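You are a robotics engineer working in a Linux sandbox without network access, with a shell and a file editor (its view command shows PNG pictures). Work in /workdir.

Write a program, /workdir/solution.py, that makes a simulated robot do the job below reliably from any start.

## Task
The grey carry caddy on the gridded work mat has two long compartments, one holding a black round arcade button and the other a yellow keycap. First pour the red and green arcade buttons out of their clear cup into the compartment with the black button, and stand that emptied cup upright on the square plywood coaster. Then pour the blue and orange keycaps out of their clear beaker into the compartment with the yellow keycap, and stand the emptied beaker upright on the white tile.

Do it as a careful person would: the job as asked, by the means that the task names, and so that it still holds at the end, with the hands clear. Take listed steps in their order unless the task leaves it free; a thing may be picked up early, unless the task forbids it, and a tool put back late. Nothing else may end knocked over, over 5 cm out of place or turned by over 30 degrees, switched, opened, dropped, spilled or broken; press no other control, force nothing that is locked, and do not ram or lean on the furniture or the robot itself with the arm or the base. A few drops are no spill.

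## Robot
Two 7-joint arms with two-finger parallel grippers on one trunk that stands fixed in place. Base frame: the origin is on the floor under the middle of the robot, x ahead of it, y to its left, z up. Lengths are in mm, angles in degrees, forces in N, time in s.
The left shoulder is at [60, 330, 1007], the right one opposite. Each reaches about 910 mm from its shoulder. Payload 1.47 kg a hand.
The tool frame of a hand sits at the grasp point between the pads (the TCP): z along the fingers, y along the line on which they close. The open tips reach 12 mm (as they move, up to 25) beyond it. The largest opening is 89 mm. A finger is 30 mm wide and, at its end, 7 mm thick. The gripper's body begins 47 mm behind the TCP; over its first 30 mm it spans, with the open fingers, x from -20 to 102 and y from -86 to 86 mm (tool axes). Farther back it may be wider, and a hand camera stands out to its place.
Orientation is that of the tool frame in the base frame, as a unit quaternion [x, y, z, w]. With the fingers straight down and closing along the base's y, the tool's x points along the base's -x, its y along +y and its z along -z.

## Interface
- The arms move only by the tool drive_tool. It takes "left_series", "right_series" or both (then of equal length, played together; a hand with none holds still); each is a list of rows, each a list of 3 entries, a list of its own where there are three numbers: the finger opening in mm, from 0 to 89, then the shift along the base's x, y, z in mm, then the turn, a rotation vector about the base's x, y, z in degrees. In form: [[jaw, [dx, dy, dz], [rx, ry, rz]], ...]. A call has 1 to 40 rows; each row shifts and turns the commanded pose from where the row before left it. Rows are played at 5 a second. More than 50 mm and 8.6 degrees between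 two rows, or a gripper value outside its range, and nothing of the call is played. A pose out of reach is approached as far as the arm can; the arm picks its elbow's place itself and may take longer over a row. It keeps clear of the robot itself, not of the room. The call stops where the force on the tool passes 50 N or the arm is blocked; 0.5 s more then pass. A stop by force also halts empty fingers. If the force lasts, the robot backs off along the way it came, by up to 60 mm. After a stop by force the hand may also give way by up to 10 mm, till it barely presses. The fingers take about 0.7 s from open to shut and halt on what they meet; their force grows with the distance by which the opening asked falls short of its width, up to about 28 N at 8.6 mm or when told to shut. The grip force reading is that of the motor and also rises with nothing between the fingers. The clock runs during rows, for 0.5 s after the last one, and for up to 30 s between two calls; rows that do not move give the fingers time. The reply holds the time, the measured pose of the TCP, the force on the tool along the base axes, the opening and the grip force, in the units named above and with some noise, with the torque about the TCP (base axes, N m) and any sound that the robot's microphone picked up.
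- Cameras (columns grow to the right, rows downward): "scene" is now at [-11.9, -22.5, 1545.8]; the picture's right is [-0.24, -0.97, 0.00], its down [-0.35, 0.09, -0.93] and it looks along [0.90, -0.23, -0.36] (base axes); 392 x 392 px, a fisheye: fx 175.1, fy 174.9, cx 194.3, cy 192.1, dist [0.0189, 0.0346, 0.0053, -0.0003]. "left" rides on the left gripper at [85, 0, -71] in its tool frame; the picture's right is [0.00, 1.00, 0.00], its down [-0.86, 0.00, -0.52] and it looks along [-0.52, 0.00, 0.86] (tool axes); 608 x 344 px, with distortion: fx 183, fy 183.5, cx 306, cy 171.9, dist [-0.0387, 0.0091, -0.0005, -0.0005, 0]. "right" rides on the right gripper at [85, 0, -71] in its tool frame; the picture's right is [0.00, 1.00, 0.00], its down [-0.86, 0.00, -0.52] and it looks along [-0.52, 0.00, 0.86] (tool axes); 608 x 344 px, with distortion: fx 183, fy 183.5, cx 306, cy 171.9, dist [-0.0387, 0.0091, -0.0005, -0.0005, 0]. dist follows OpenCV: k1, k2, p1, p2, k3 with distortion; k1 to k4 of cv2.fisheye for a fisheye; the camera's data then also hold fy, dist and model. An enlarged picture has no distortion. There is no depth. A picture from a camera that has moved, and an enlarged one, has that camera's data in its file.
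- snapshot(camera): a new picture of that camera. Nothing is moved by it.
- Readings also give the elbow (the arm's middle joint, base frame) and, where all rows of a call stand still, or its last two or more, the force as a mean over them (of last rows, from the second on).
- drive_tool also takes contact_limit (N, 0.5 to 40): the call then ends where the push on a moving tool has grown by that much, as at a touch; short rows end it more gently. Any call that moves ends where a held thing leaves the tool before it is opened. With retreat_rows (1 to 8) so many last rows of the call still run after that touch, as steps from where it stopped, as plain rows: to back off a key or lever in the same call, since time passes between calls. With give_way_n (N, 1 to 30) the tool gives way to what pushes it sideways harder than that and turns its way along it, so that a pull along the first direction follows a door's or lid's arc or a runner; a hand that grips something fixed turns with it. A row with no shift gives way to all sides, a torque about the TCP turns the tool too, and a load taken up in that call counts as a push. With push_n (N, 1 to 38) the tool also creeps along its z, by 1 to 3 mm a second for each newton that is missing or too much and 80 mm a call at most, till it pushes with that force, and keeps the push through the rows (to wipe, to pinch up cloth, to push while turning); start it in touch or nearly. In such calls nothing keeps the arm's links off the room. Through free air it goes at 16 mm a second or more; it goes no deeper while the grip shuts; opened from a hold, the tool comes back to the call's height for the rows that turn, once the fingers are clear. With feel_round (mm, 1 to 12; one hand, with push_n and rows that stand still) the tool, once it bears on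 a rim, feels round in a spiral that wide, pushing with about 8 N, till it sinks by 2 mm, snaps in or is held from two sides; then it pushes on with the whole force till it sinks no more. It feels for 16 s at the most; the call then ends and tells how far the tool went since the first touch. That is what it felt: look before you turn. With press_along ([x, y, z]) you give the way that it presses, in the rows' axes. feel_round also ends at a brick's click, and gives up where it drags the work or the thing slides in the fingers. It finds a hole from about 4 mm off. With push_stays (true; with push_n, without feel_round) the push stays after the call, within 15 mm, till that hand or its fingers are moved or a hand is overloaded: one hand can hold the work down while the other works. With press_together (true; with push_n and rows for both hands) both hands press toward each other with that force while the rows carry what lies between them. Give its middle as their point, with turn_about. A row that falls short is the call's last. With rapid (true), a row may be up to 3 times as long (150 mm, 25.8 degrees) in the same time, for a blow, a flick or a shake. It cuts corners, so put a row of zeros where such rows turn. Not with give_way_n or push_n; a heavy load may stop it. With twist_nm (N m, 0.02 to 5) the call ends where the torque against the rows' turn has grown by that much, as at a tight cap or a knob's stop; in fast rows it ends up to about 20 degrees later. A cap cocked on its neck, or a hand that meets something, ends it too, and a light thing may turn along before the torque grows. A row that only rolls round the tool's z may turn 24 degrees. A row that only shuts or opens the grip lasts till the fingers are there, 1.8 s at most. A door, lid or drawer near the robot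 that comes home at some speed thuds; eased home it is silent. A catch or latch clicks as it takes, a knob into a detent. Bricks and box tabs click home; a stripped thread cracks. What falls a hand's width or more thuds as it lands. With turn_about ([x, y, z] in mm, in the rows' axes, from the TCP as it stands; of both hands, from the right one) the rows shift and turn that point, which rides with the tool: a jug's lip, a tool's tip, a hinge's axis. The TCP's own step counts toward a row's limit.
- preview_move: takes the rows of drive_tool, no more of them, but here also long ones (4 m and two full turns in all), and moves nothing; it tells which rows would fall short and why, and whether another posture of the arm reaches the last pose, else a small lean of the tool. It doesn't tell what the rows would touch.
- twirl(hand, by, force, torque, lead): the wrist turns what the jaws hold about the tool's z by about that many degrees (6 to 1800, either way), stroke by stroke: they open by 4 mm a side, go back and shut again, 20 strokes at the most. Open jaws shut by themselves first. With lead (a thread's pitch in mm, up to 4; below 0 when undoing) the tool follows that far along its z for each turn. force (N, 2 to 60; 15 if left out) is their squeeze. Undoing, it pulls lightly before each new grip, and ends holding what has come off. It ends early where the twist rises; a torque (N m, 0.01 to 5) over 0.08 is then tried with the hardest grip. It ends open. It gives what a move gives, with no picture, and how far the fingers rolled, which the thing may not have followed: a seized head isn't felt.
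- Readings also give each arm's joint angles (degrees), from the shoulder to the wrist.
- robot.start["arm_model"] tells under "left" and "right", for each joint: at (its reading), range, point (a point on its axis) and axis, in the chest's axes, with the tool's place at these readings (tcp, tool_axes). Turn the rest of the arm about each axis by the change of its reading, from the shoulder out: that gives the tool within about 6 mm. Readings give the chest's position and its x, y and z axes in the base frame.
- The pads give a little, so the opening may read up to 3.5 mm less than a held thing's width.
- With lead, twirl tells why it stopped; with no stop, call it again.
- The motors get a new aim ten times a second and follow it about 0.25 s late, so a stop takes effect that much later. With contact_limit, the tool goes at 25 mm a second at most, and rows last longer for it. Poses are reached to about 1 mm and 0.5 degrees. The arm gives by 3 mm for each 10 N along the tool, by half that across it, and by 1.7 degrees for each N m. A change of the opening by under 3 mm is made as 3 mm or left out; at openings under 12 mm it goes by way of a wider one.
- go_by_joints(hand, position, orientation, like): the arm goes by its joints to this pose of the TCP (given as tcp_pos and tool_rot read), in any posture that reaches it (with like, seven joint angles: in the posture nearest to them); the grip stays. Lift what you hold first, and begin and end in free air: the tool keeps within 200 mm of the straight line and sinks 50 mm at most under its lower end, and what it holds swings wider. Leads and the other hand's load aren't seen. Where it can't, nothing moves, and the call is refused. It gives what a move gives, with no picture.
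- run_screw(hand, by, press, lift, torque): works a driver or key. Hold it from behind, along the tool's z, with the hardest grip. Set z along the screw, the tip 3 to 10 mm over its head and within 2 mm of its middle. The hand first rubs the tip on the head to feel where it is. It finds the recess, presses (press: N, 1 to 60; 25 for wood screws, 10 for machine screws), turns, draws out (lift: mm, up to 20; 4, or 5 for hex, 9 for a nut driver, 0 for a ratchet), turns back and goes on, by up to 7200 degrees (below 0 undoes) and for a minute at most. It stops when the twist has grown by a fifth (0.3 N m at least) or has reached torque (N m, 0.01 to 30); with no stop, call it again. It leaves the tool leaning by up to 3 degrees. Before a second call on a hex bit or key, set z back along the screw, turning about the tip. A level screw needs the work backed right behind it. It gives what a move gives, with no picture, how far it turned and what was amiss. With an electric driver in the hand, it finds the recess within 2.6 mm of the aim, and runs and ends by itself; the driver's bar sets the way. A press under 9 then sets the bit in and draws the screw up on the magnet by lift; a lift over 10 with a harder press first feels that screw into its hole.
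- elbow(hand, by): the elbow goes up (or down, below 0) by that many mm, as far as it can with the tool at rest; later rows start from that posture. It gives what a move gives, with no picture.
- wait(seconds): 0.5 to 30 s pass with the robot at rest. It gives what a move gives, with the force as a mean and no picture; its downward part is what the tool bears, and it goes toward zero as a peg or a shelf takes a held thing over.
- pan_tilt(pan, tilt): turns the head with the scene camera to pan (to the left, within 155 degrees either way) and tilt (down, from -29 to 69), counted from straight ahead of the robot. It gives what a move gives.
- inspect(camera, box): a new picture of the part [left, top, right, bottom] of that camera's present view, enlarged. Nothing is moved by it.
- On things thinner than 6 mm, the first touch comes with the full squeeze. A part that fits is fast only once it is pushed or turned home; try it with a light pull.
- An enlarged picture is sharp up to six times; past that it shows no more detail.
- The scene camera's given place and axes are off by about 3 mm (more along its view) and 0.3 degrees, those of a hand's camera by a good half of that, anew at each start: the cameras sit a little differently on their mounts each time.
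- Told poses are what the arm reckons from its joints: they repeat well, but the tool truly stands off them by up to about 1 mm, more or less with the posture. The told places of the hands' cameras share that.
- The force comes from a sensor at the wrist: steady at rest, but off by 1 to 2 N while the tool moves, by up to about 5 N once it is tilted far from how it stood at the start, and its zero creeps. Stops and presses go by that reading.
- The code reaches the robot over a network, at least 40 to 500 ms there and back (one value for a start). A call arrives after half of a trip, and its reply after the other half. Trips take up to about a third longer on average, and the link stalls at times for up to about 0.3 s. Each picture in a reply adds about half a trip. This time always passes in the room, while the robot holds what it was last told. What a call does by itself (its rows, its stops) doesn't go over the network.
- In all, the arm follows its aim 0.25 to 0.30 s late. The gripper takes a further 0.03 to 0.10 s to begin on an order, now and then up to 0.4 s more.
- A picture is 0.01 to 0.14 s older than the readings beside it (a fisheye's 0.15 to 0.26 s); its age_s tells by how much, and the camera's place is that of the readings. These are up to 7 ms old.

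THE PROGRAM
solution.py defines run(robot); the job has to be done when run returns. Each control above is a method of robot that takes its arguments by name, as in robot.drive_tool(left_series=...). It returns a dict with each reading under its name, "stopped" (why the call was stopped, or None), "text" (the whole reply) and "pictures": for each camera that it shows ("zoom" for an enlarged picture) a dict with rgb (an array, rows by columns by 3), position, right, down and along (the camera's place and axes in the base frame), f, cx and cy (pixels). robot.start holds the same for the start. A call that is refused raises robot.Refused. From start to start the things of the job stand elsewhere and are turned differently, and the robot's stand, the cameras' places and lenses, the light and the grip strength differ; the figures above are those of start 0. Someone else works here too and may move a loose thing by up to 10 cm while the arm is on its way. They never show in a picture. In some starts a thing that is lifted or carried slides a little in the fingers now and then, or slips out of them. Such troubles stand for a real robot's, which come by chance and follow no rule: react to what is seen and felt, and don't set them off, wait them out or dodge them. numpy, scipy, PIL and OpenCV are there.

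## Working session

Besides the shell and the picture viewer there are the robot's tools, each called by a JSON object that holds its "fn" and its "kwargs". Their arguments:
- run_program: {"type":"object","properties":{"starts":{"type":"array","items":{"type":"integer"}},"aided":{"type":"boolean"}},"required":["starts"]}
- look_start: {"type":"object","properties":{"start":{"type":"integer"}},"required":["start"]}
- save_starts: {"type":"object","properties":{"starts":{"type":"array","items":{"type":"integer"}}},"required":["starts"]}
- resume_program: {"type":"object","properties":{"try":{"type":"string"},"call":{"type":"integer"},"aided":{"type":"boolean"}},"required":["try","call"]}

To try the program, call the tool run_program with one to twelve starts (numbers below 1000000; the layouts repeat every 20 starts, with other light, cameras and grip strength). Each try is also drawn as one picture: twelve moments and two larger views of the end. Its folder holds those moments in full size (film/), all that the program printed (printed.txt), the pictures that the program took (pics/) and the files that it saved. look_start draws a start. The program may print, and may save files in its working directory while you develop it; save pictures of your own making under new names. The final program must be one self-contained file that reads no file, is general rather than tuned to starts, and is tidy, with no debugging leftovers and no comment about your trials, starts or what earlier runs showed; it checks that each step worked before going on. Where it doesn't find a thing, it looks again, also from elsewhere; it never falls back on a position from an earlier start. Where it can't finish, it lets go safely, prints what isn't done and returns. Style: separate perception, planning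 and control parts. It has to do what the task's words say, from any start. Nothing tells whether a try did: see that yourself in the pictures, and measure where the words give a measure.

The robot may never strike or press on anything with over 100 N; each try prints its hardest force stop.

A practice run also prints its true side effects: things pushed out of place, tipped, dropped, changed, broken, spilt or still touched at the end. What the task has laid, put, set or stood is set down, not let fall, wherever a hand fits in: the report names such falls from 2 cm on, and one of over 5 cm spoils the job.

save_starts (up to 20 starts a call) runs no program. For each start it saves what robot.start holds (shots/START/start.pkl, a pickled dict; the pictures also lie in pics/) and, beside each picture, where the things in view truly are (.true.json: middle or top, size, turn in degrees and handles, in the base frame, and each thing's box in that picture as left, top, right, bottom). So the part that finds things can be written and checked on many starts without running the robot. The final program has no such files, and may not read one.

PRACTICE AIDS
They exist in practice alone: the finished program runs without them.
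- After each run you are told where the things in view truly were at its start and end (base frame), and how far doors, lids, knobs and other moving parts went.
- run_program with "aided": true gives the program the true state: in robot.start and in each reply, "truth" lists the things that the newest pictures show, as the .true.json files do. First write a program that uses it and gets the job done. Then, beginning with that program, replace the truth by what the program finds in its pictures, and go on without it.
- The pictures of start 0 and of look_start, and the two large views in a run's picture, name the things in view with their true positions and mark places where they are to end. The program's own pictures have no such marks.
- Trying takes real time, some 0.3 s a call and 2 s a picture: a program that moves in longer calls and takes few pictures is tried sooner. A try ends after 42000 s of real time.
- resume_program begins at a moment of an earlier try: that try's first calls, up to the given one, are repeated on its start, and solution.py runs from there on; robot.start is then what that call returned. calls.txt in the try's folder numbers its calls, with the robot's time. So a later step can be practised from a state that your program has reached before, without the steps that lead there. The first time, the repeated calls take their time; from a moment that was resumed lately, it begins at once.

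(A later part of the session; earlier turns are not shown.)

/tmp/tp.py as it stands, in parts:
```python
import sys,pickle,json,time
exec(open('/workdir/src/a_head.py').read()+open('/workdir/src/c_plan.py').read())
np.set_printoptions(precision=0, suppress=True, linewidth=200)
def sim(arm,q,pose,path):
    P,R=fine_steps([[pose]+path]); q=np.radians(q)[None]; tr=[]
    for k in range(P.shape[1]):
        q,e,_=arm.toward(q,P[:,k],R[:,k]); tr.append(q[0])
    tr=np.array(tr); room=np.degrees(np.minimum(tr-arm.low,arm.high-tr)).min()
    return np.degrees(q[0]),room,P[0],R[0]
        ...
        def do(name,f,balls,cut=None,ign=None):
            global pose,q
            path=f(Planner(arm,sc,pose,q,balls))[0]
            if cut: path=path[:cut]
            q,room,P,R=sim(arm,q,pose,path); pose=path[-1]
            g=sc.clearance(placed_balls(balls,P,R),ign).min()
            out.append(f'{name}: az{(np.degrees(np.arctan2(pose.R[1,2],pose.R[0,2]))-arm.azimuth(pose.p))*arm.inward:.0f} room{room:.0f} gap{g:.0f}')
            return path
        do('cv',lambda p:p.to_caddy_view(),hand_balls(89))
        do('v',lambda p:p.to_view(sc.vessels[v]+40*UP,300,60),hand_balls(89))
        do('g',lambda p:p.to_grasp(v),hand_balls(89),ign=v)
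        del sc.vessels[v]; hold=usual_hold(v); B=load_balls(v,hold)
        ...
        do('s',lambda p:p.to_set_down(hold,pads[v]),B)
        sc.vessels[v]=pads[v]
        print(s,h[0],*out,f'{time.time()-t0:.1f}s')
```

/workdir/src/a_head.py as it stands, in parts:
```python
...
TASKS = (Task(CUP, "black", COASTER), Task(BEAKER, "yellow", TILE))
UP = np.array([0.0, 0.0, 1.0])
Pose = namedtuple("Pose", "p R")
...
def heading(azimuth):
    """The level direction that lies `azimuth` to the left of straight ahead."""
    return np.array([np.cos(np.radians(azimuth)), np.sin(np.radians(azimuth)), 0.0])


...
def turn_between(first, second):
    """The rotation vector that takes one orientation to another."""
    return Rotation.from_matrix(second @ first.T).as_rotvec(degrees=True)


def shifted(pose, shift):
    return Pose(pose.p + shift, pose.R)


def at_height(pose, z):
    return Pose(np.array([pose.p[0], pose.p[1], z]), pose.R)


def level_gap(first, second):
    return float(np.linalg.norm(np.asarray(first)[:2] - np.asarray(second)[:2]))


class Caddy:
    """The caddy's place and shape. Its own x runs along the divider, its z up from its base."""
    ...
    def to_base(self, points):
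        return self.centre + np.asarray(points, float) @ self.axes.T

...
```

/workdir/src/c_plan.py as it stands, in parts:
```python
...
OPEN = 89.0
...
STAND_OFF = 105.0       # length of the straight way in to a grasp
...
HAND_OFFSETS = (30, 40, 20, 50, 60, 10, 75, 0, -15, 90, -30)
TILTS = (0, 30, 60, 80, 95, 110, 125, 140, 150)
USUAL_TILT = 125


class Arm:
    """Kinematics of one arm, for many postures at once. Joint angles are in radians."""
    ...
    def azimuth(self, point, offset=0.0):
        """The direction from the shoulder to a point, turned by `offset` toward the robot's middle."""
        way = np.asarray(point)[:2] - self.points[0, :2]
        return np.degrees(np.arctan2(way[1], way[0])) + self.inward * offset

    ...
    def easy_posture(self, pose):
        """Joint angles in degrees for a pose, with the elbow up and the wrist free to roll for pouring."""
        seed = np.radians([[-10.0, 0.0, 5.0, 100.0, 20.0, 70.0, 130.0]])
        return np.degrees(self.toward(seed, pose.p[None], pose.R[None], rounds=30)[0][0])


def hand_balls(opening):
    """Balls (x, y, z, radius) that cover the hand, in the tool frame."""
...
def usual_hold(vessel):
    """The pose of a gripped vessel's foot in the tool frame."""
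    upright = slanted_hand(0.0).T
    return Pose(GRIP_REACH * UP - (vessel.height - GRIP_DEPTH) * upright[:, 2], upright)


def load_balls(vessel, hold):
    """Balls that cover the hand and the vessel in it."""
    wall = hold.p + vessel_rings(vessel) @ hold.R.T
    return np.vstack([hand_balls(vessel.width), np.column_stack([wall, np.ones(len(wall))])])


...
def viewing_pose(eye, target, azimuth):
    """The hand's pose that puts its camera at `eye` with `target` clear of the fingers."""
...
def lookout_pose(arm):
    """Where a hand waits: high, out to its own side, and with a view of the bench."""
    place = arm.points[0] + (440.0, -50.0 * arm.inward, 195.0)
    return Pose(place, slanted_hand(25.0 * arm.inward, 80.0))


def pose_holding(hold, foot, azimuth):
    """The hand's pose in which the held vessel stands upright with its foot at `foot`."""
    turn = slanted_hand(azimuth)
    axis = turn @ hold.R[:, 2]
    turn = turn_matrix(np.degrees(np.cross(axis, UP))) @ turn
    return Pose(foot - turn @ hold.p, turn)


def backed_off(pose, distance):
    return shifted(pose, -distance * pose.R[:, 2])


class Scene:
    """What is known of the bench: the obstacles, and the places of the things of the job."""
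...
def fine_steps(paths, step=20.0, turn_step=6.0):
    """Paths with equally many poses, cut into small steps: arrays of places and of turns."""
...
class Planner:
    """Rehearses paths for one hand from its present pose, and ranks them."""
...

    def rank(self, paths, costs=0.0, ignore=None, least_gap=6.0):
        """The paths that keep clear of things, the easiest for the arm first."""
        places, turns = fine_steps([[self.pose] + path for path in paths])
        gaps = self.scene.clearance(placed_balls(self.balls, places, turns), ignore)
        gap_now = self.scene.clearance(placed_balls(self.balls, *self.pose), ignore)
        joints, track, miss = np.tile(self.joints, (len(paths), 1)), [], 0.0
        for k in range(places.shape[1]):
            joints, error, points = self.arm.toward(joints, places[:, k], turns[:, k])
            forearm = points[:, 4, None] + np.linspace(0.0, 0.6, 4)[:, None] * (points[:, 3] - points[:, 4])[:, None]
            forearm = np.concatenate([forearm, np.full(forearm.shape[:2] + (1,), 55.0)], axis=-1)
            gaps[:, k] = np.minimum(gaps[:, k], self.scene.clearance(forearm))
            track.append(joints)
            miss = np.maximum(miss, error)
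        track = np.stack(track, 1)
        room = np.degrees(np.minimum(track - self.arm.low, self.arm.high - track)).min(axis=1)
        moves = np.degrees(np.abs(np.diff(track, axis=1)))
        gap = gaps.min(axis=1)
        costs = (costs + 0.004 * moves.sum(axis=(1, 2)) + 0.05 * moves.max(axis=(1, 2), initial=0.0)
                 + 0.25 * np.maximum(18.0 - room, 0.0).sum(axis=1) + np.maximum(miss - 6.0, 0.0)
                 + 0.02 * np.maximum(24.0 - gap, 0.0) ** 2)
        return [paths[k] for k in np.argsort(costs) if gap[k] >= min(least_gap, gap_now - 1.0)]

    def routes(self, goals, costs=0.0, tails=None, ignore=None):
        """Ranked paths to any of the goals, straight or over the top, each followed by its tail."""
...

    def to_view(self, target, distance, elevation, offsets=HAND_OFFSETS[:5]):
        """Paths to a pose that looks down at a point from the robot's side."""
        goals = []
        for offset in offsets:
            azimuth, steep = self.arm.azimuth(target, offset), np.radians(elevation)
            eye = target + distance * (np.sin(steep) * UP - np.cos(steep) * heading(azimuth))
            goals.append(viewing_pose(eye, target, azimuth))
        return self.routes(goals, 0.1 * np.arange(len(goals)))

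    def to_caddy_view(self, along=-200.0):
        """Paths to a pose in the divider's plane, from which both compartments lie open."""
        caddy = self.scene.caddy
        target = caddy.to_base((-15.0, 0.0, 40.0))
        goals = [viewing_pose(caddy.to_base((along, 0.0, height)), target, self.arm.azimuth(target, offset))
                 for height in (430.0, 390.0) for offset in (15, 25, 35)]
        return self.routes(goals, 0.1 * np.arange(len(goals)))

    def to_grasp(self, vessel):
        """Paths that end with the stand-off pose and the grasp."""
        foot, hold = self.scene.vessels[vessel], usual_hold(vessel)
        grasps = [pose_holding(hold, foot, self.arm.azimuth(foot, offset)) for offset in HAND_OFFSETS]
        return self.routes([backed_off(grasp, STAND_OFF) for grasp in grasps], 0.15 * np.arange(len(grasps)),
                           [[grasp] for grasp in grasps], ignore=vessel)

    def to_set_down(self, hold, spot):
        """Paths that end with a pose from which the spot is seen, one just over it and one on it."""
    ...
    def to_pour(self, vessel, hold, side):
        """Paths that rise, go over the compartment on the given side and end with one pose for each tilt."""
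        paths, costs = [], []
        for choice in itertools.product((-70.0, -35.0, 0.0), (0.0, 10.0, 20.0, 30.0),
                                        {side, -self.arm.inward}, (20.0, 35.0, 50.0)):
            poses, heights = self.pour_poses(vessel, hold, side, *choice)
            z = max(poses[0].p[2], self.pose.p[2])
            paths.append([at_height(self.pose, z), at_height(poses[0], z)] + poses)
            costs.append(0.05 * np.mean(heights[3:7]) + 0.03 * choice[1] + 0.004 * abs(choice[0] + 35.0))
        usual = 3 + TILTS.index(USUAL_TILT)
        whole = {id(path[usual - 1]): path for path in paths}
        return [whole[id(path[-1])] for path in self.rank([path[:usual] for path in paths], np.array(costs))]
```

View /workdir/view/a.png

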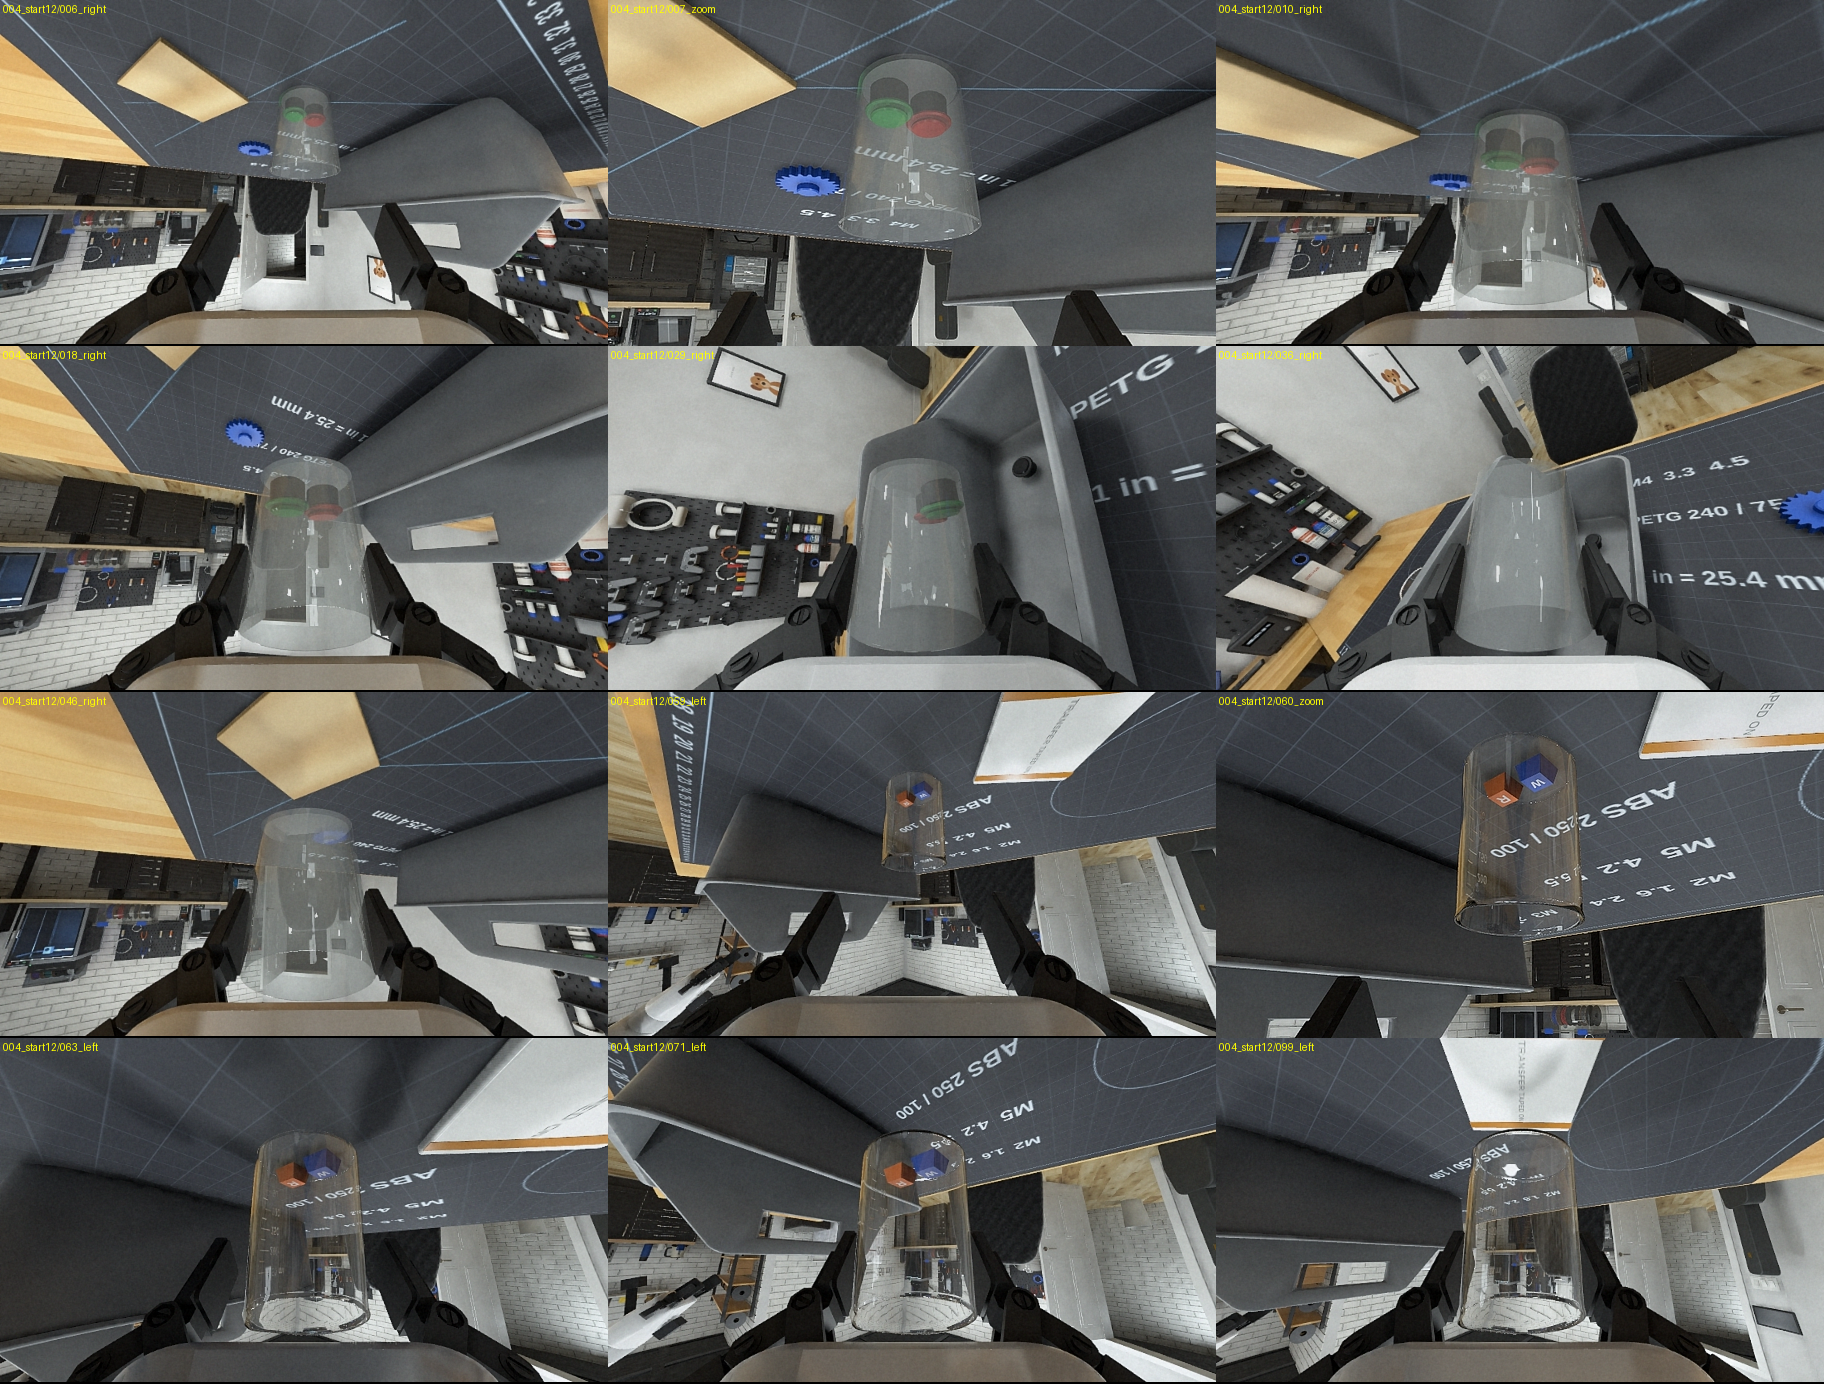

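```bash
cd /workdir; df -h . | tail -1; python3 - <<'E'
s=open('src/c_plan.py').read()
a=s.index('    def to_view(self'); b=s.index('    def to_grasp(self')
s=s[:a]+'''    def to_view(self, eyes, target):
        """Paths to a pose whose camera looks at the target from one of the given places."""
        choices = list(itertools.product(eyes, HAND_OFFSETS[:7]))
        goals = [viewing_pose(eye, target, self.arm.azimuth(target, offset)) for eye, offset in choices]
        return self.routes(goals, 0.05 * np.arange(len(goals)))

    def to_view_from_above(self, target, distance=330.0, elevation=65.0):
        """Paths to a pose that looks down at a point from the robot's side."""
        steep = np.radians(elevation)
        eyes = [target + distance * (np.sin(steep) * UP - np.cos(steep) * heading(self.arm.azimuth(target, offset)))
                for offset in (30.0, 0.0)]
        return self.to_view(eyes, target)

    def to_compartment_view(self, side):
        """Paths to a pose from which the whole floor of a compartment is seen."""
        caddy = self.scene.caddy
        eyes = [caddy.to_base((along, side * 70.0, height)) for along, height in ((-130.0, 390.0), (-130.0, 340.0))]
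        return self.to_view(eyes, caddy.to_base((-15.0, side * 62.0, Caddy.FLOOR)))

'''+s[b:]
s=s.replace('''    def rank(self, paths, costs=0.0, ignore=None, least_gap=6.0):
        """The paths that keep clear of things, the easiest for the arm first."""
        places, turns = fine_steps([[self.pose] + path for path in paths])
''','''    def rank(self, paths, costs=0.0, ignore=None, length=None):
        """The paths that keep clear of things, the easiest for the arm first, judged by their first poses."""
        places, turns = fine_steps([[self.pose] + path[:length] for path in paths])
''')
s=s.replace('''                 + 0.25 * np.maximum(18.0 - room, 0.0).sum(axis=1) + np.maximum(miss - 6.0, 0.0)
                 + 0.02 * np.maximum(24.0 - gap, 0.0) ** 2)
        return [paths[k] for k in np.argsort(costs) if gap[k] >= min(least_gap, gap_now - 1.0)]''','''                 + 0.04 * (np.maximum(20.0 - room, 0.0) ** 2).sum(axis=1) + np.maximum(miss - 6.0, 0.0)
                 + 0.02 * np.maximum(24.0 - gap, 0.0) ** 2)
        return [paths[k] for k in np.argsort(costs) if gap[k] >= min(LEAST_GAP, gap_now - 1.0)]''')
s=s.replace('''        usual = 3 + TILTS.index(USUAL_TILT)
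        whole = {id(path[usual - 1]): path for path in paths}
        return [whole[id(path[-1])] for path in self.rank([path[:usual] for path in paths], np.array(costs))]
''','''        return self.rank(paths, np.array(costs), length=POUR_LENGTH)
''')
s=s.replace('''USUAL_TILT = 125
''','''USUAL_TILT = 125
POUR_LENGTH = 3 + TILTS.index(USUAL_TILT)
LEAST_GAP = 6.0
''')
open('src/c_plan.py','w').write(s)
t=open('/tmp/tp.py').read()
t=t.replace("""        do('cv',lambda p:p.to_caddy_view(),hand_balls(89))
        do('v',lambda p:p.to_view(sc.vessels[v]+40*UP,300,60),hand_balls(89))
""","""        if len(sys.argv)>1: do('v',lambda p:p.to_view_from_above(sc.vessels[v]+40*UP),hand_balls(89))
""")
t=t.replace("""        sc.vessels[v]=pads[v]
""","""        sc.vessels[v]=pads[v]
        path=[backed_off(pose,STAND_OFF)]; q,_,_,_=sim(arm,q,pose,path); pose=path[-1]
        do('cv',lambda p:p.to_compartment_view(side),hand_balls(89))
""")
open('/tmp/tp.py','w').write(t)
E
python3 /tmp/tp.py
```

```text
/dev/vda        252G  1.5G   80G   2% /
0 r g: az30 room30 gap94 p: az26 room47 gap17 lip[110.  95.  50.  40.  35.  30.  25.] x-75 sw10 q[128.  41.] s: az30 room49 gap20 cv: az-63 room33 gap35 0.6s
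0 l g: az30 room30 gap78 p: az1 room39 gap17 lip[120. 105.  60.  35.  25.  20.  15.] x-40 sw0 q[  3. -50.] s: az30 room39 gap21 cv: az-68 room4 gap34 0.6s
1 r g: az40 room32 gap97 p: az14 room22 gap17 lip[110.  95.  50.  35.  25.  20.  15.] x-40 sw10 q[153.  49.] s: az40 room44 gap20 cv: az-71 room39 gap51 0.6s
1 l g: az30 room31 gap79 p: az14 room21 gap16 lip[120. 105. 115.  75.  35.  30.  25.] x-39 sw10 q[154.  54.] s: az40 room31 gap22 cv: az-76 room29 gap49 0.6s
2 r g: az30 room31 gap79 p: az18 room30 gap17 lip[110.  95.  50.  35.  20.  10.   5.] x-41 sw10 q[145.  46.] s: az40 room47 gap20 cv: az-62 room40 gap51 0.6s
2 l g: az30 room30 gap85 p: az-13 room23 gap17 lip[120. 105.  60.  35.  25.  20.  15.] x-40 sw0 q[ 27. -53.] s: az30 room24 gap21 cv: az-76 room35 gap27 0.6s
3 r g: az30 room31 gap97 p: az16 room24 gap17 lip[110.  95.  50.  40.  35.  30.  25.] x-40 sw10 q[151.  51.] s: az40 room33 gap20 cv: az-74 room31 gap50 0.6s
3 l g: az30 room31 gap75 p: az14 room19 gap16 lip[120. 105.  60.  40.  35.  30.  30.] x-40 sw-0 q[156.  54.] s: az30 room40 gap21 cv: az-70 room36 gap52 0.6s
4 r g: az30 room31 gap98 p: az14 room22 gap17 lip[110.  95.  50.  40.  35.  30.  25.] x-40 sw10 q[153.  49.] s: az30 room45 gap20 cv: az-72 room31 gap32 0.6s
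4 l g: az30 room31 gap75 p: az16 room23 gap16 lip[120. 105.  60.  40.  35.  30.  30.] x-40 sw-0 q[152.  55.] s: az30 room52 gap21 cv: az-69 room41 gap53 0.6s
5 r g: az40 room32 gap100 p: az17 room25 gap17 lip[110.  95.  50.  40.  35.  30.  25.] x-40 sw10 q[150.  60.] s: az40 room19 gap20 cv: az-75 room18 gap53 0.6s
5 l g: az40 room32 gap82 p: az17 room25 gap16 lip[120. 105. 115.  75.  35.  30.  25.] x-39 sw10 q[150.  60.] s: az40 room31 gap22 cv: az-75 room28 gap50 0.6s
6 r g: az40 room32 gap100 p: az17 room25 gap17 lip[110.  95.  50.  40.  35.  30.  25.] x-40 sw10 q[150.  60.] s: az50 room24 gap20 cv: az-75 room24 gap51 0.6s
6 l g: az40 room32 gap82 p: az17 room25 gap16 lip[120. 105. 115.  75.  35.  30.  25.] x-39 sw10 q[150.  60.] s: az40 room21 gap22 cv: az-75 room20 gap54 0.6s
7 r g: az30 room31 gap87 p: az12 room19 gap17 lip[110.  95.  50.  35.  20.  10.   5.] x-41 sw10 q[156.  42.] s: az30 room62 gap20 cv: az-66 room44 gap55 0.6s
7 l g: az30 room30 gap82 p: az-9 room32 gap17 lip[120. 105.  60.  35.  25.  20.  15.] x-40 sw0 q[ 17. -63.] s: az30 room34 gap21 cv: az-74 room32 gap29 0.5s
8 r g: az30 room31 gap97 p: az16 room24 gap17 lip[110.  95.  50.  40.  35.  30.  25.] x-40 sw10 q[151.  50.] s: az30 room35 gap20 cv: az-71 room33 gap30 0.6s
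8 l g: az30 room31 gap75 p: az14 room20 gap16 lip[120. 105.  60.  40.  35.  30.  30.] x-40 sw-0 q[155.  54.] s: az40 room40 gap21 cv: az-70 room36 gap50 0.6s
9 r g: az30 room31 gap95 p: az20 room31 gap17 lip[110.  95.  50.  40.  35.  30.  25.] x-75 sw10 q[144.  52.] s: az40 room42 gap20 cv: az-67 room36 gap34 0.6s
9 l g: az30 room31 gap77 p: az21 room32 gap16 lip[120. 105. 115.  75.  35.  30.  25.] x-74 sw10 q[143.  52.] s: az30 room36 gap22 cv: az-67 room34 gap34 0.7s
10 r g: az30 room31 gap93 p: az17 room27 gap17 lip[110.  95.  50.  35.  25.  20.  15.] x-40 sw10 q[148.  48.] s: az40 room33 gap20 cv: az-69 room30 gap50 0.6s
10 l g: az30 room31 gap79 p: az-3 room32 gap17 lip[120. 105.  60.  35.  25.  20.  15.] x-5 sw0 q[  7. -63.] s: az40 room40 gap21 cv: az-72 room34 gap32 0.7s
11 r g: az30 room30 gap81 p: az17 room29 gap17 lip[110.  95.  50.  35.  20.  10.   5.] x-76 sw10 q[146.  44.] s: az40 room53 gap20 cv: az-62 room47 gap51 0.6s
11 l g: az30 room30 gap84 p: az-10 room24 gap17 lip[120. 105.  60.  35.  25.  20.  15.] x-40 sw0 q[ 22. -48.] s: az30 room24 gap21 cv: az-74 room36 gap30 0.6s
12 r g: az30 room31 gap94 p: az15 room24 gap17 lip[110.  95.  50.  35.  25.  20.  15.] x-40 sw10 q[151.  47.] s: az30 room61 gap20 cv: az-70 room41 gap54 0.7s
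12 l g: az30 room31 gap79 p: az16 room24 gap16 lip[120. 105. 115.  75.  35.  30.  25.] x-39 sw10 q[151.  50.] s: az30 room57 gap22 cv: az-71 room34 gap32 0.6s
13 r g: az30 room31 gap95 p: az20 room31 gap17 lip[110.  95.  50.  40.  35.  30.  25.] x-75 sw10 q[144.  53.] s: az40 room40 gap20 cv: az-67 room35 gap35 0.7s
13 l g: az30 room31 gap77 p: az20 room31 gap16 lip[120. 105. 115.  75.  35.  30.  25.] x-74 sw10 q[144.  53.] s: az30 room63 gap22 cv: az-67 room38 gap35 0.6s
14 r g: az30 room31 gap80 p: az17 room29 gap17 lip[110.  95.  50.  35.  20.  10.   5.] x-41 sw10 q[146.  45.] s: az40 room35 gap20 cv: az-63 room33 gap53 0.6s
14 l g: az30 room30 gap85 p: az-12 room23 gap17 lip[120. 105.  60.  35.  25.  20.  15.] x-40 sw0 q[ 26. -54.] s: az30 room24 gap21 cv: az-76 room32 gap28 0.6s
15 r g: az40 room32 gap97 p: az13 room20 gap17 lip[110.  95.  50.  35.  25.  20.  15.] x-40 sw10 q[155.  50.] s: az30 room48 gap20 cv: az-72 room40 gap55 0.7s
15 l g: az30 room31 gap79 p: az13 room18 gap16 lip[120. 105. 115.  75.  35.  30.  25.] x-39 sw10 q[157.  56.] s: az40 room20 gap22 cv: az-77 room20 gap52 0.6s
16 r g: az30 room31 gap92 p: az18 room29 gap17 lip[110.  95.  50.  35.  25.  20.  15.] x-40 sw10 q[146.  49.] s: az40 room31 gap20 cv: az-68 room30 gap54 0.6s
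16 l g: az30 room30 gap80 p: az-4 room34 gap17 lip[120. 105.  60.  35.  25.  20.  15.] x-5 sw0 q[  9. -61.] s: az30 room30 gap21 cv: az-73 room29 gap30 0.6s
17 r g: az30 room31 gap85 p: az13 room22 gap17 lip[110.  95.  50.  35.  20.  10.   5.] x-41 sw10 q[153.  43.] s: az40 room35 gap20 cv: az-65 room33 gap53 0.7s
17 l g: az30 room30 gap83 p: az-10 room30 gap17 lip[120. 105.  60.  35.  25.  20.  15.] x-40 sw0 q[ 19. -60.] s: az30 room31 gap21 cv: az-75 room5 gap29 0.6s
18 r g: az30 room30 gap100 p: az-5 room34 gap16 lip[110.  95.  50.  35.  25.  20.  15.] x-6 sw0 q[ 11. -61.] s: az40 room31 gap19 cv: az-73 room29 gap30 0.6s
18 l g: az30 room31 gap73 p: az18 room27 gap16 lip[120. 105.  60.  40.  35.  30.  30.] x-40 sw-0 q[148.  57.] s: az30 room63 gap21 cv: az-67 room43 gap55 0.6s
19 r g: az40 room32 gap95 p: az20 room33 gap17 lip[110.  95.  50.  35.  25.  20.  15.] x-40 sw10 q[142.  54.] s: az40 room41 gap20 cv: az-68 room34 gap52 0.6s
19 l g: az30 room30 gap82 p: az-9 room29 gap17 lip[120. 105.  60.  35.  25.  20.  15.] x-5 sw0 q[ 16. -66.] s: az40 room35 gap21 cv: az-76 room32 gap29 0.6s
```

```bash
cd /workdir; cat > src/d_control.py <<'E'
# ======================================================================================
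# Control
# ======================================================================================

ATTEMPTS = 4
SQUEEZE = 12.0          # how far under a vessel's width the fingers are told to close
TOUCH = 3.0             # the push, in N, that counts as a touch
HEAD_TURNS = ((0.0, 45.0), (25.0, 42.0), (-25.0, 42.0), (0.0, 58.0))


class Trouble(Exception):
    """A step did not go as it should."""


class Link:
    """The robot, together with its latest readings."""

    def __init__(self, robot):
        self.robot, self.readings = robot, dict(robot.start)

    def call(self, control, **arguments):
        try:
            reply = getattr(self.robot, control)(**arguments)
        except self.robot.Refused as refusal:
            raise Trouble(f"{control} was refused: {refusal}") from refusal
        self.readings.update(reply)
        return reply

    def view(self, camera):
        return View(self.call("snapshot", camera=camera)["pictures"][camera], camera != "scene")

    def enlarged(self, camera, box):
        return View(self.call("inspect", camera=camera, box=box)["pictures"]["zoom"])


class Hand:
    """One arm with its gripper and camera."""

    def __init__(self, link, side):
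        self.link, self.side, self.arm = link, side, Arm(link.robot.start, side)
        self.jaw, self.vessel, self.hold = OPEN, None, None

    def reading(self, name):
        return self.link.readings[f"{self.side}_{name}"]

    @property
    def pose(self):
        return Pose(np.array(self.reading("tcp_pos")), Rotation.from_quat(self.reading("tool_rot")).as_matrix())

    @property
    def load(self):
        """The pose of the held vessel's foot."""
        return Pose(self.pose.p + self.pose.R @ self.hold.p, self.pose.R @ self.hold.R)

    def planner(self, scene):
        balls = load_balls(self.vessel, self.hold) if self.vessel else hand_balls(OPEN)
        return Planner(self.arm, scene, self.pose, self.reading("joint angles"), balls)

    def rows(self, path, step, turn_step):
        rows = []
        for first, second in itertools.pairwise([self.pose] + path):
            shift, twist = second.p - first.p, turn_between(first.R, second.R)
            count = int(max(np.linalg.norm(shift) / step, np.linalg.norm(twist) / turn_step)) + 1
            rows += [[self.jaw, (shift / count).tolist(), (twist / count).tolist()]] * count
        return rows

    def drive(self, rows, **options):
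        """Play the rows; returns why they were stopped, if they were."""
        for first in range(0, len(rows), 40):
            stopped = self.link.call("drive_tool", **{f"{self.side}_series": rows[first:first + 40]}, **options)["stopped"]
            if stopped:
                return stopped
        return None

    def follow(self, path, step=30.0, turn_step=6.0, **options):
        """Go through the poses, and make sure that the last is reached with the load still held."""
        stopped = self.drive(self.rows(path, step, turn_step), **options)
        if self.vessel and not self.grips(self.vessel):
            name, self.vessel = self.vessel.name, None
            raise Trouble(f"the {name} slipped out of the fingers")
        if stopped:
            raise Trouble(f"the {self.side} hand was stopped: {stopped}")
        if np.linalg.norm(self.pose.p - path[-1].p) > 12.0:
            raise Trouble(f"the {self.side} hand fell short of its aim")

    def reachable(self, paths, length=None):
        """The first of the ranked paths that the robot itself finds in reach."""
        for path in paths[:8]:
            rows = self.rows(path[:length], 150.0, 30.0)[:40]
            if "every row is in reach" in self.link.call("preview_move", **{f"{self.side}_series": rows})["text"]:
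                return path
        raise Trouble(f"there is no free way for the {self.side} hand")

    def set_jaw(self, opening):
        self.jaw = opening
        self.drive([[opening, [0.0] * 3, [0.0] * 3]] * 3)

    def grips(self, vessel):
        return abs(self.reading("opening") - vessel.width) < 6.0

    def release(self):
        self.vessel = None
        self.set_jaw(OPEN)

    def to_lookout(self):
        pose = lookout_pose(self.arm)
        self.link.call("go_by_joints", hand=self.side, position=pose.p.tolist(),
                       orientation=Rotation.from_matrix(pose.R).as_quat().tolist(),
                       like=self.arm.easy_posture(pose).tolist())

    def view(self):
        return self.link.view(self.side)


class Job:
    """The steps of the job, each with its check."""

    def __init__(self, robot):
        self.link, self.scene = Link(robot), Scene()
        self.hands = {side: Hand(self.link, side) for side in ("left", "right")}
        self.poured, self.stood, self.remarks = set(), set(), []

    # ---- looking round

    def overview(self, pan, tilt):
        """Pictures of the bench from the head and from both hands."""
        self.link.call("pan_tilt", pan=pan, tilt=tilt)
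        return [self.link.enlarged("scene", [96, 96, 296, 296])] + [hand.view() for hand in self.hands.values()]

    def survey(self):
        """Find the bench and all things of the job, turning the head for whatever is missed."""
        scene = self.scene
        for hand in self.hands.values():
            hand.to_lookout()
        for turn in HEAD_TURNS:
            views = self.overview(*turn)
            scene.table = scene.table or find_table(views)
            scene.caddy = scene.caddy or find_caddy(views, scene.table)
            for task in TASKS:
                for known, thing, place in ((scene.vessels, task.vessel, find_vessel(views, task.vessel, scene.table)),
                                            (scene.pads, task.pad, find_pad(views, task.pad, scene.table))):
                    if place is not None:
                        known[thing] = place
                scene.compartments[task.marker] = find_marker(views[0], scene.caddy, task.marker)
            if len(scene.vessels) == len(scene.pads) == len(TASKS):
                return
        raise Trouble("not all things of the job were found")

    def park(self, hand):
        """Take an empty hand up and away, to its lookout."""
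        hand.follow([at_height(hand.pose, max(hand.pose.p[2], self.scene.table + 330.0))])
        hand.to_lookout()

    # ---- the steps

    def pick_up(self, hand, vessel):
        scene = self.scene
        for _ in range(ATTEMPTS):
            path = hand.reachable(hand.planner(scene).to_grasp(vessel))
            hand.follow(path[:-1])
            planned = scene.vessels[vessel]
            scene.vessels[vessel] = foot = find_vessel([hand.view()], vessel, planned[2], planned)
            if level_gap(foot, planned) > 20.0:
                continue
            grasp = path[-1]
            for way in (55.0, 0.0):
                grasp = shifted(path[-1], foot - planned)
                hand.follow([backed_off(grasp, way)], step=8.0, contact_limit=TOUCH + 2.0)
                seen = find_vessel([hand.view()], vessel, foot[2], foot)
                moved, foot = level_gap(seen, foot) > 6.0, seen
                scene.vessels[vessel] = foot
                if moved:
                    hand.follow([backed_off(grasp, STAND_OFF)], step=15.0)
                    break
            else:
                hand.set_jaw(vessel.width - SQUEEZE)
                if not hand.grips(vessel):
                    raise Trouble(f"the fingers missed the {vessel.name}")
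                hand.vessel, hand.hold = vessel, usual_hold(vessel)
                hand.follow([shifted(hand.pose, 40.0 * UP)], step=10.0)
                del scene.vessels[vessel]
                hand.hold = find_hold(hand.view(), vessel, hand.pose, hand.hold)
                return
        raise Trouble(f"the {vessel.name} could not be reached")

    def pour(self, hand, task):
        scene, vessel = self.scene, task.vessel
        side = scene.compartments[task.marker]
        for _ in range(ATTEMPTS):
            path = hand.reachable(hand.planner(scene).to_pour(vessel, hand.hold, side), POUR_LENGTH)
            hand.follow(path[:3])
            views = self.overview(*HEAD_TURNS[0])
            caddy, hold = scene.caddy, hand.hold
            scene.caddy = find_caddy(views, scene.table)
            hand.hold = find_hold(views[1 if hand.side == "left" else 2], vessel, hand.pose, hold)
            if level_gap(caddy.centre, scene.caddy.centre) < 8.0 and np.linalg.norm(hold.p - hand.hold.p) < 8.0:
                break
        hand.follow(path[3:POUR_LENGTH], turn_step=4.0)
        self.link.call("wait", seconds=1.0)
        hand.view()
        hand.follow(path[2:POUR_LENGTH - 1][::-1])
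        hand.hold = find_hold(hand.view(), vessel, hand.pose, hand.hold)
        self.poured.add(task)

    def stand(self, hand, task):
        scene, vessel, pad = self.scene, task.vessel, task.pad
        for _ in range(ATTEMPTS):
            planned = scene.pads[pad]
            path = hand.reachable(hand.planner(scene).to_set_down(hand.hold, planned))
            hand.follow(path[:-2])
            view = hand.view()
            scene.pads[pad] = spot = find_pad([view], pad, scene.table, planned)
            hand.hold = find_hold(view, vessel, hand.pose, hand.hold)
            if level_gap(spot, planned) > 20.0:
                continue
            stand = pose_holding(hand.hold, spot, np.degrees(np.arctan2(path[-1].R[1, 2], path[-1].R[0, 2])))
            hand.follow([shifted(stand, 22.0 * UP)], step=15.0)
            view = hand.view()
            scene.pads[pad] = seen = find_pad([view], pad, scene.table, spot)
            if level_gap(seen, spot) > 8.0:
                hand.follow([shifted(hand.pose, 60.0 * UP)], step=15.0)
                continue
            hand.drive(hand.rows([shifted(stand, -12.0 * UP)], 2.0, 2.0), contact_limit=TOUCH)
            scene.vessels[vessel] = spot
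            hand.release()
            hand.follow([backed_off(hand.pose, STAND_OFF)], step=15.0)
            find_vessel([hand.view()], vessel, spot[2], spot)
            self.stood.add(task)
            return
        raise Trouble(f"the {pad.name} could not be reached")

    def do(self, task):
        scene = self.scene
        hand = self.hands["left" if scene.vessels[task.vessel][1] > scene.caddy.centre[1] else "right"]
        self.pick_up(hand, task.vessel)
        self.pour(hand, task)
        self.stand(hand, task)
        self.park(hand)
        hand.follow(hand.reachable(hand.planner(scene).to_compartment_view(scene.compartments[task.marker])))
        hand.view()
        self.park(hand)


def run(robot):
    job = Job(robot)
    try:
        job.survey()
        for task in TASKS:
            job.do(task)
    except Trouble as trouble:
        print("Not done:", trouble)
        job.overview(*HEAD_TURNS[0])
E
cat > src/stub.py <<'E'
class View:
    def __init__(s, picture, hand=False): s.picture = picture
NAMES = {'cup':'empty measuring cup','beaker':'lab beaker','coaster':'plywood coaster','tile':'transfer tile'}
def find_table(views): return 813.0
def find_caddy(views, table):
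    c = TRUTH['caddy']
    ys = sorted(c.values(), key=lambda t: t['top'][1])
    return Caddy([np.mean([t['top'][0] for t in ys]), np.mean([t['top'][1] for t in ys]), 813], ys[0]['yaw'])
def find_vessel(views, vessel, level, near=None):
    t = TRUTH[NAMES[vessel.name]]; return np.r_[t['centre'][:2], level]
def find_pad(views, pad, table, near=None):
    t = TRUTH[NAMES[pad.name]]; return np.r_[t['centre'][:2], table + pad.thickness]
def find_marker(view, caddy, colour): return -1 if colour == 'black' else 1
def find_hold(view, vessel, pose, hold):
    t = TRUTH[NAMES[vessel.name]]
    centre = pose.R.T @ (np.array(t['centre']) - pose.p)
    return Pose(centre - hold.R[:, 2] * vessel.height / 2, hold.R)
E
cat > src/z_dev.py <<'E'

# ---- development wrapper
import json, sys, traceback
TRUTH = {}
class Recorder:
    def __init__(s, robot):
        s.r, s.start, s.Refused, s.n = robot, robot.start, robot.Refused, 0
        s.log = open('log.jsonl', 'w'); s.note(robot.start)
    def note(s, rep):
        for t in rep.get('truth') or []:
            if t['name'] == 'caddy':
                both = sorted([u for u in rep['truth'] if u['name'] == 'caddy'], key=lambda u: u['top'][1])
                if len(both) == 2: TRUTH['caddy'] = dict(enumerate(both))
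            else: TRUTH[t['name']] = t
    def __getattr__(s, name):
        def call(**kw):
            s.n += 1
            stack = [f'{f.name}:{f.lineno}' for f in traceback.extract_stack()[:-2] if f.filename == __file__ or 'solution' in f.filename]
            try: rep = getattr(s.r, name)(**kw)
            except s.Refused as e:
                s.log.write(json.dumps(dict(n=s.n, call=name, stack=stack, refused=str(e))) + '\n'); s.log.flush(); raise
            s.note(rep)
            d = {k: v for k, v in rep.items() if k not in ('pictures', 'text')}
            d['extra'] = [l for l in rep['text'].split('\n') if not l.startswith(('left_', 'right_', 'chest', 'head', 'time_s', 'stopped')) and 'joints allow' not in l]
            d.update(n=s.n, call=name, stack=stack, args={k: (len(v) if 'series' in k else v) for k, v in kw.items()}, cams=list(rep.get('pictures') or {}))
            s.log.write(json.dumps(d, default=lambda o: np.asarray(o).tolist()) + '\n'); s.log.flush()
            return rep
        return call
_run = run
def run(robot):
    _run(Recorder(robot))
E
cat > build.sh <<'E'
#!/bin/bash
# build.sh stub|dev|final
cd /workdir
case $1 in
 stub) cat src/a_head.py src/stub.py src/c_plan.py src/d_control.py src/z_dev.py > solution.py;;
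 dev) cat src/a_head.py src/b_see.py src/c_plan.py src/d_control.py src/z_dev.py > solution.py;;
 final) cat src/a_head.py src/b_see.py src/c_plan.py src/d_control.py > solution.py;;
esac
python3 -c "import solution"
E
chmod +x build.sh; ./build.sh stub; python3 --version
```

```text
Python 3.13.15
```

{"fn": "run_program", "kwargs": {"starts": [7], "aided": true}}

```text
start 7: the program ran to its end; ended at 132 s after 85 calls; force stops 0; side effects: none; picture: runs/007_start7/film.png
truly, at the start (base frame, mm): empty measuring cup middle [655.0, -404.0, 856.0], turned -90.0 degrees; caddy top [700.0, -183.0, 817.0], turned 0.0 degrees; arcade button middle [655.0, -391.0, 827.0], turned -90.0 degrees; arcade button middle [655.0, -417.0, 827.0], turned -90.0 degrees; plywood coaster middle [681.0, -511.0, 815.0], turned 0.0 degrees; lab beaker middle [668.0, 136.0, 860.0], turned 0.0 degrees; caddy top [700.0, -66.0, 817.0], turned 0.0 degrees; transfer tile middle [539.0, 174.0, 816.0], turned 79.0 degrees
truly, at the end (base frame, mm): empty measuring cup middle [682.0, -511.0, 861.0], turned -99.0 degrees; caddy top [700.0, -183.0, 817.0], turned 0.0 degrees; arcade button middle [619.0, -185.0, 827.0], turned -10.0 degrees; arcade button middle [567.0, -147.0, 827.0], turned -52.0 degrees; plywood coaster middle [681.0, -511.0, 815.0], turned 0.0 degrees; lab beaker middle [540.0, 173.0, 867.0], turned -1.0 degrees; caddy top [700.0, -66.0, 817.0], turned 0.0 degrees; keycap middle [565.0, -58.0, 826.0], turned -47.0 degrees; keycap middle [553.0, -67.0, 822.0], turned 38.0 degrees; transfer tile middle [539.0, 174.0, 816.0], turned 79.0 degrees; carry caddy middle [700.0, -124.0, 918.0], turned 0.0 degrees; gridded work mat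 middle [785.0, -59.0, 811.0], turned -90.0 degrees; keycap middle [800.0, -66.0, 822.0], turned -90.0 degrees; arcade button middle [800.0, -183.0, 827.0], turned -90.0 degrees
truly, parts that move: wide cabinet first drawer slides from 0 (shut) to 317 (open) mm: 0 at the start, 0 to 0 on the way, 0 at the end; end cabinet first drawer slides from 0 (shut) to 383 (open) mm: 0 at the start, 0 to 0 on the way, 0 at the end; middle cabinet first drawer slides from 0 (shut) to 383 (open) mm: 0 at the start, 0 to 0 on the way, 0 at the end
Not done: the left hand fell short of its aim
```

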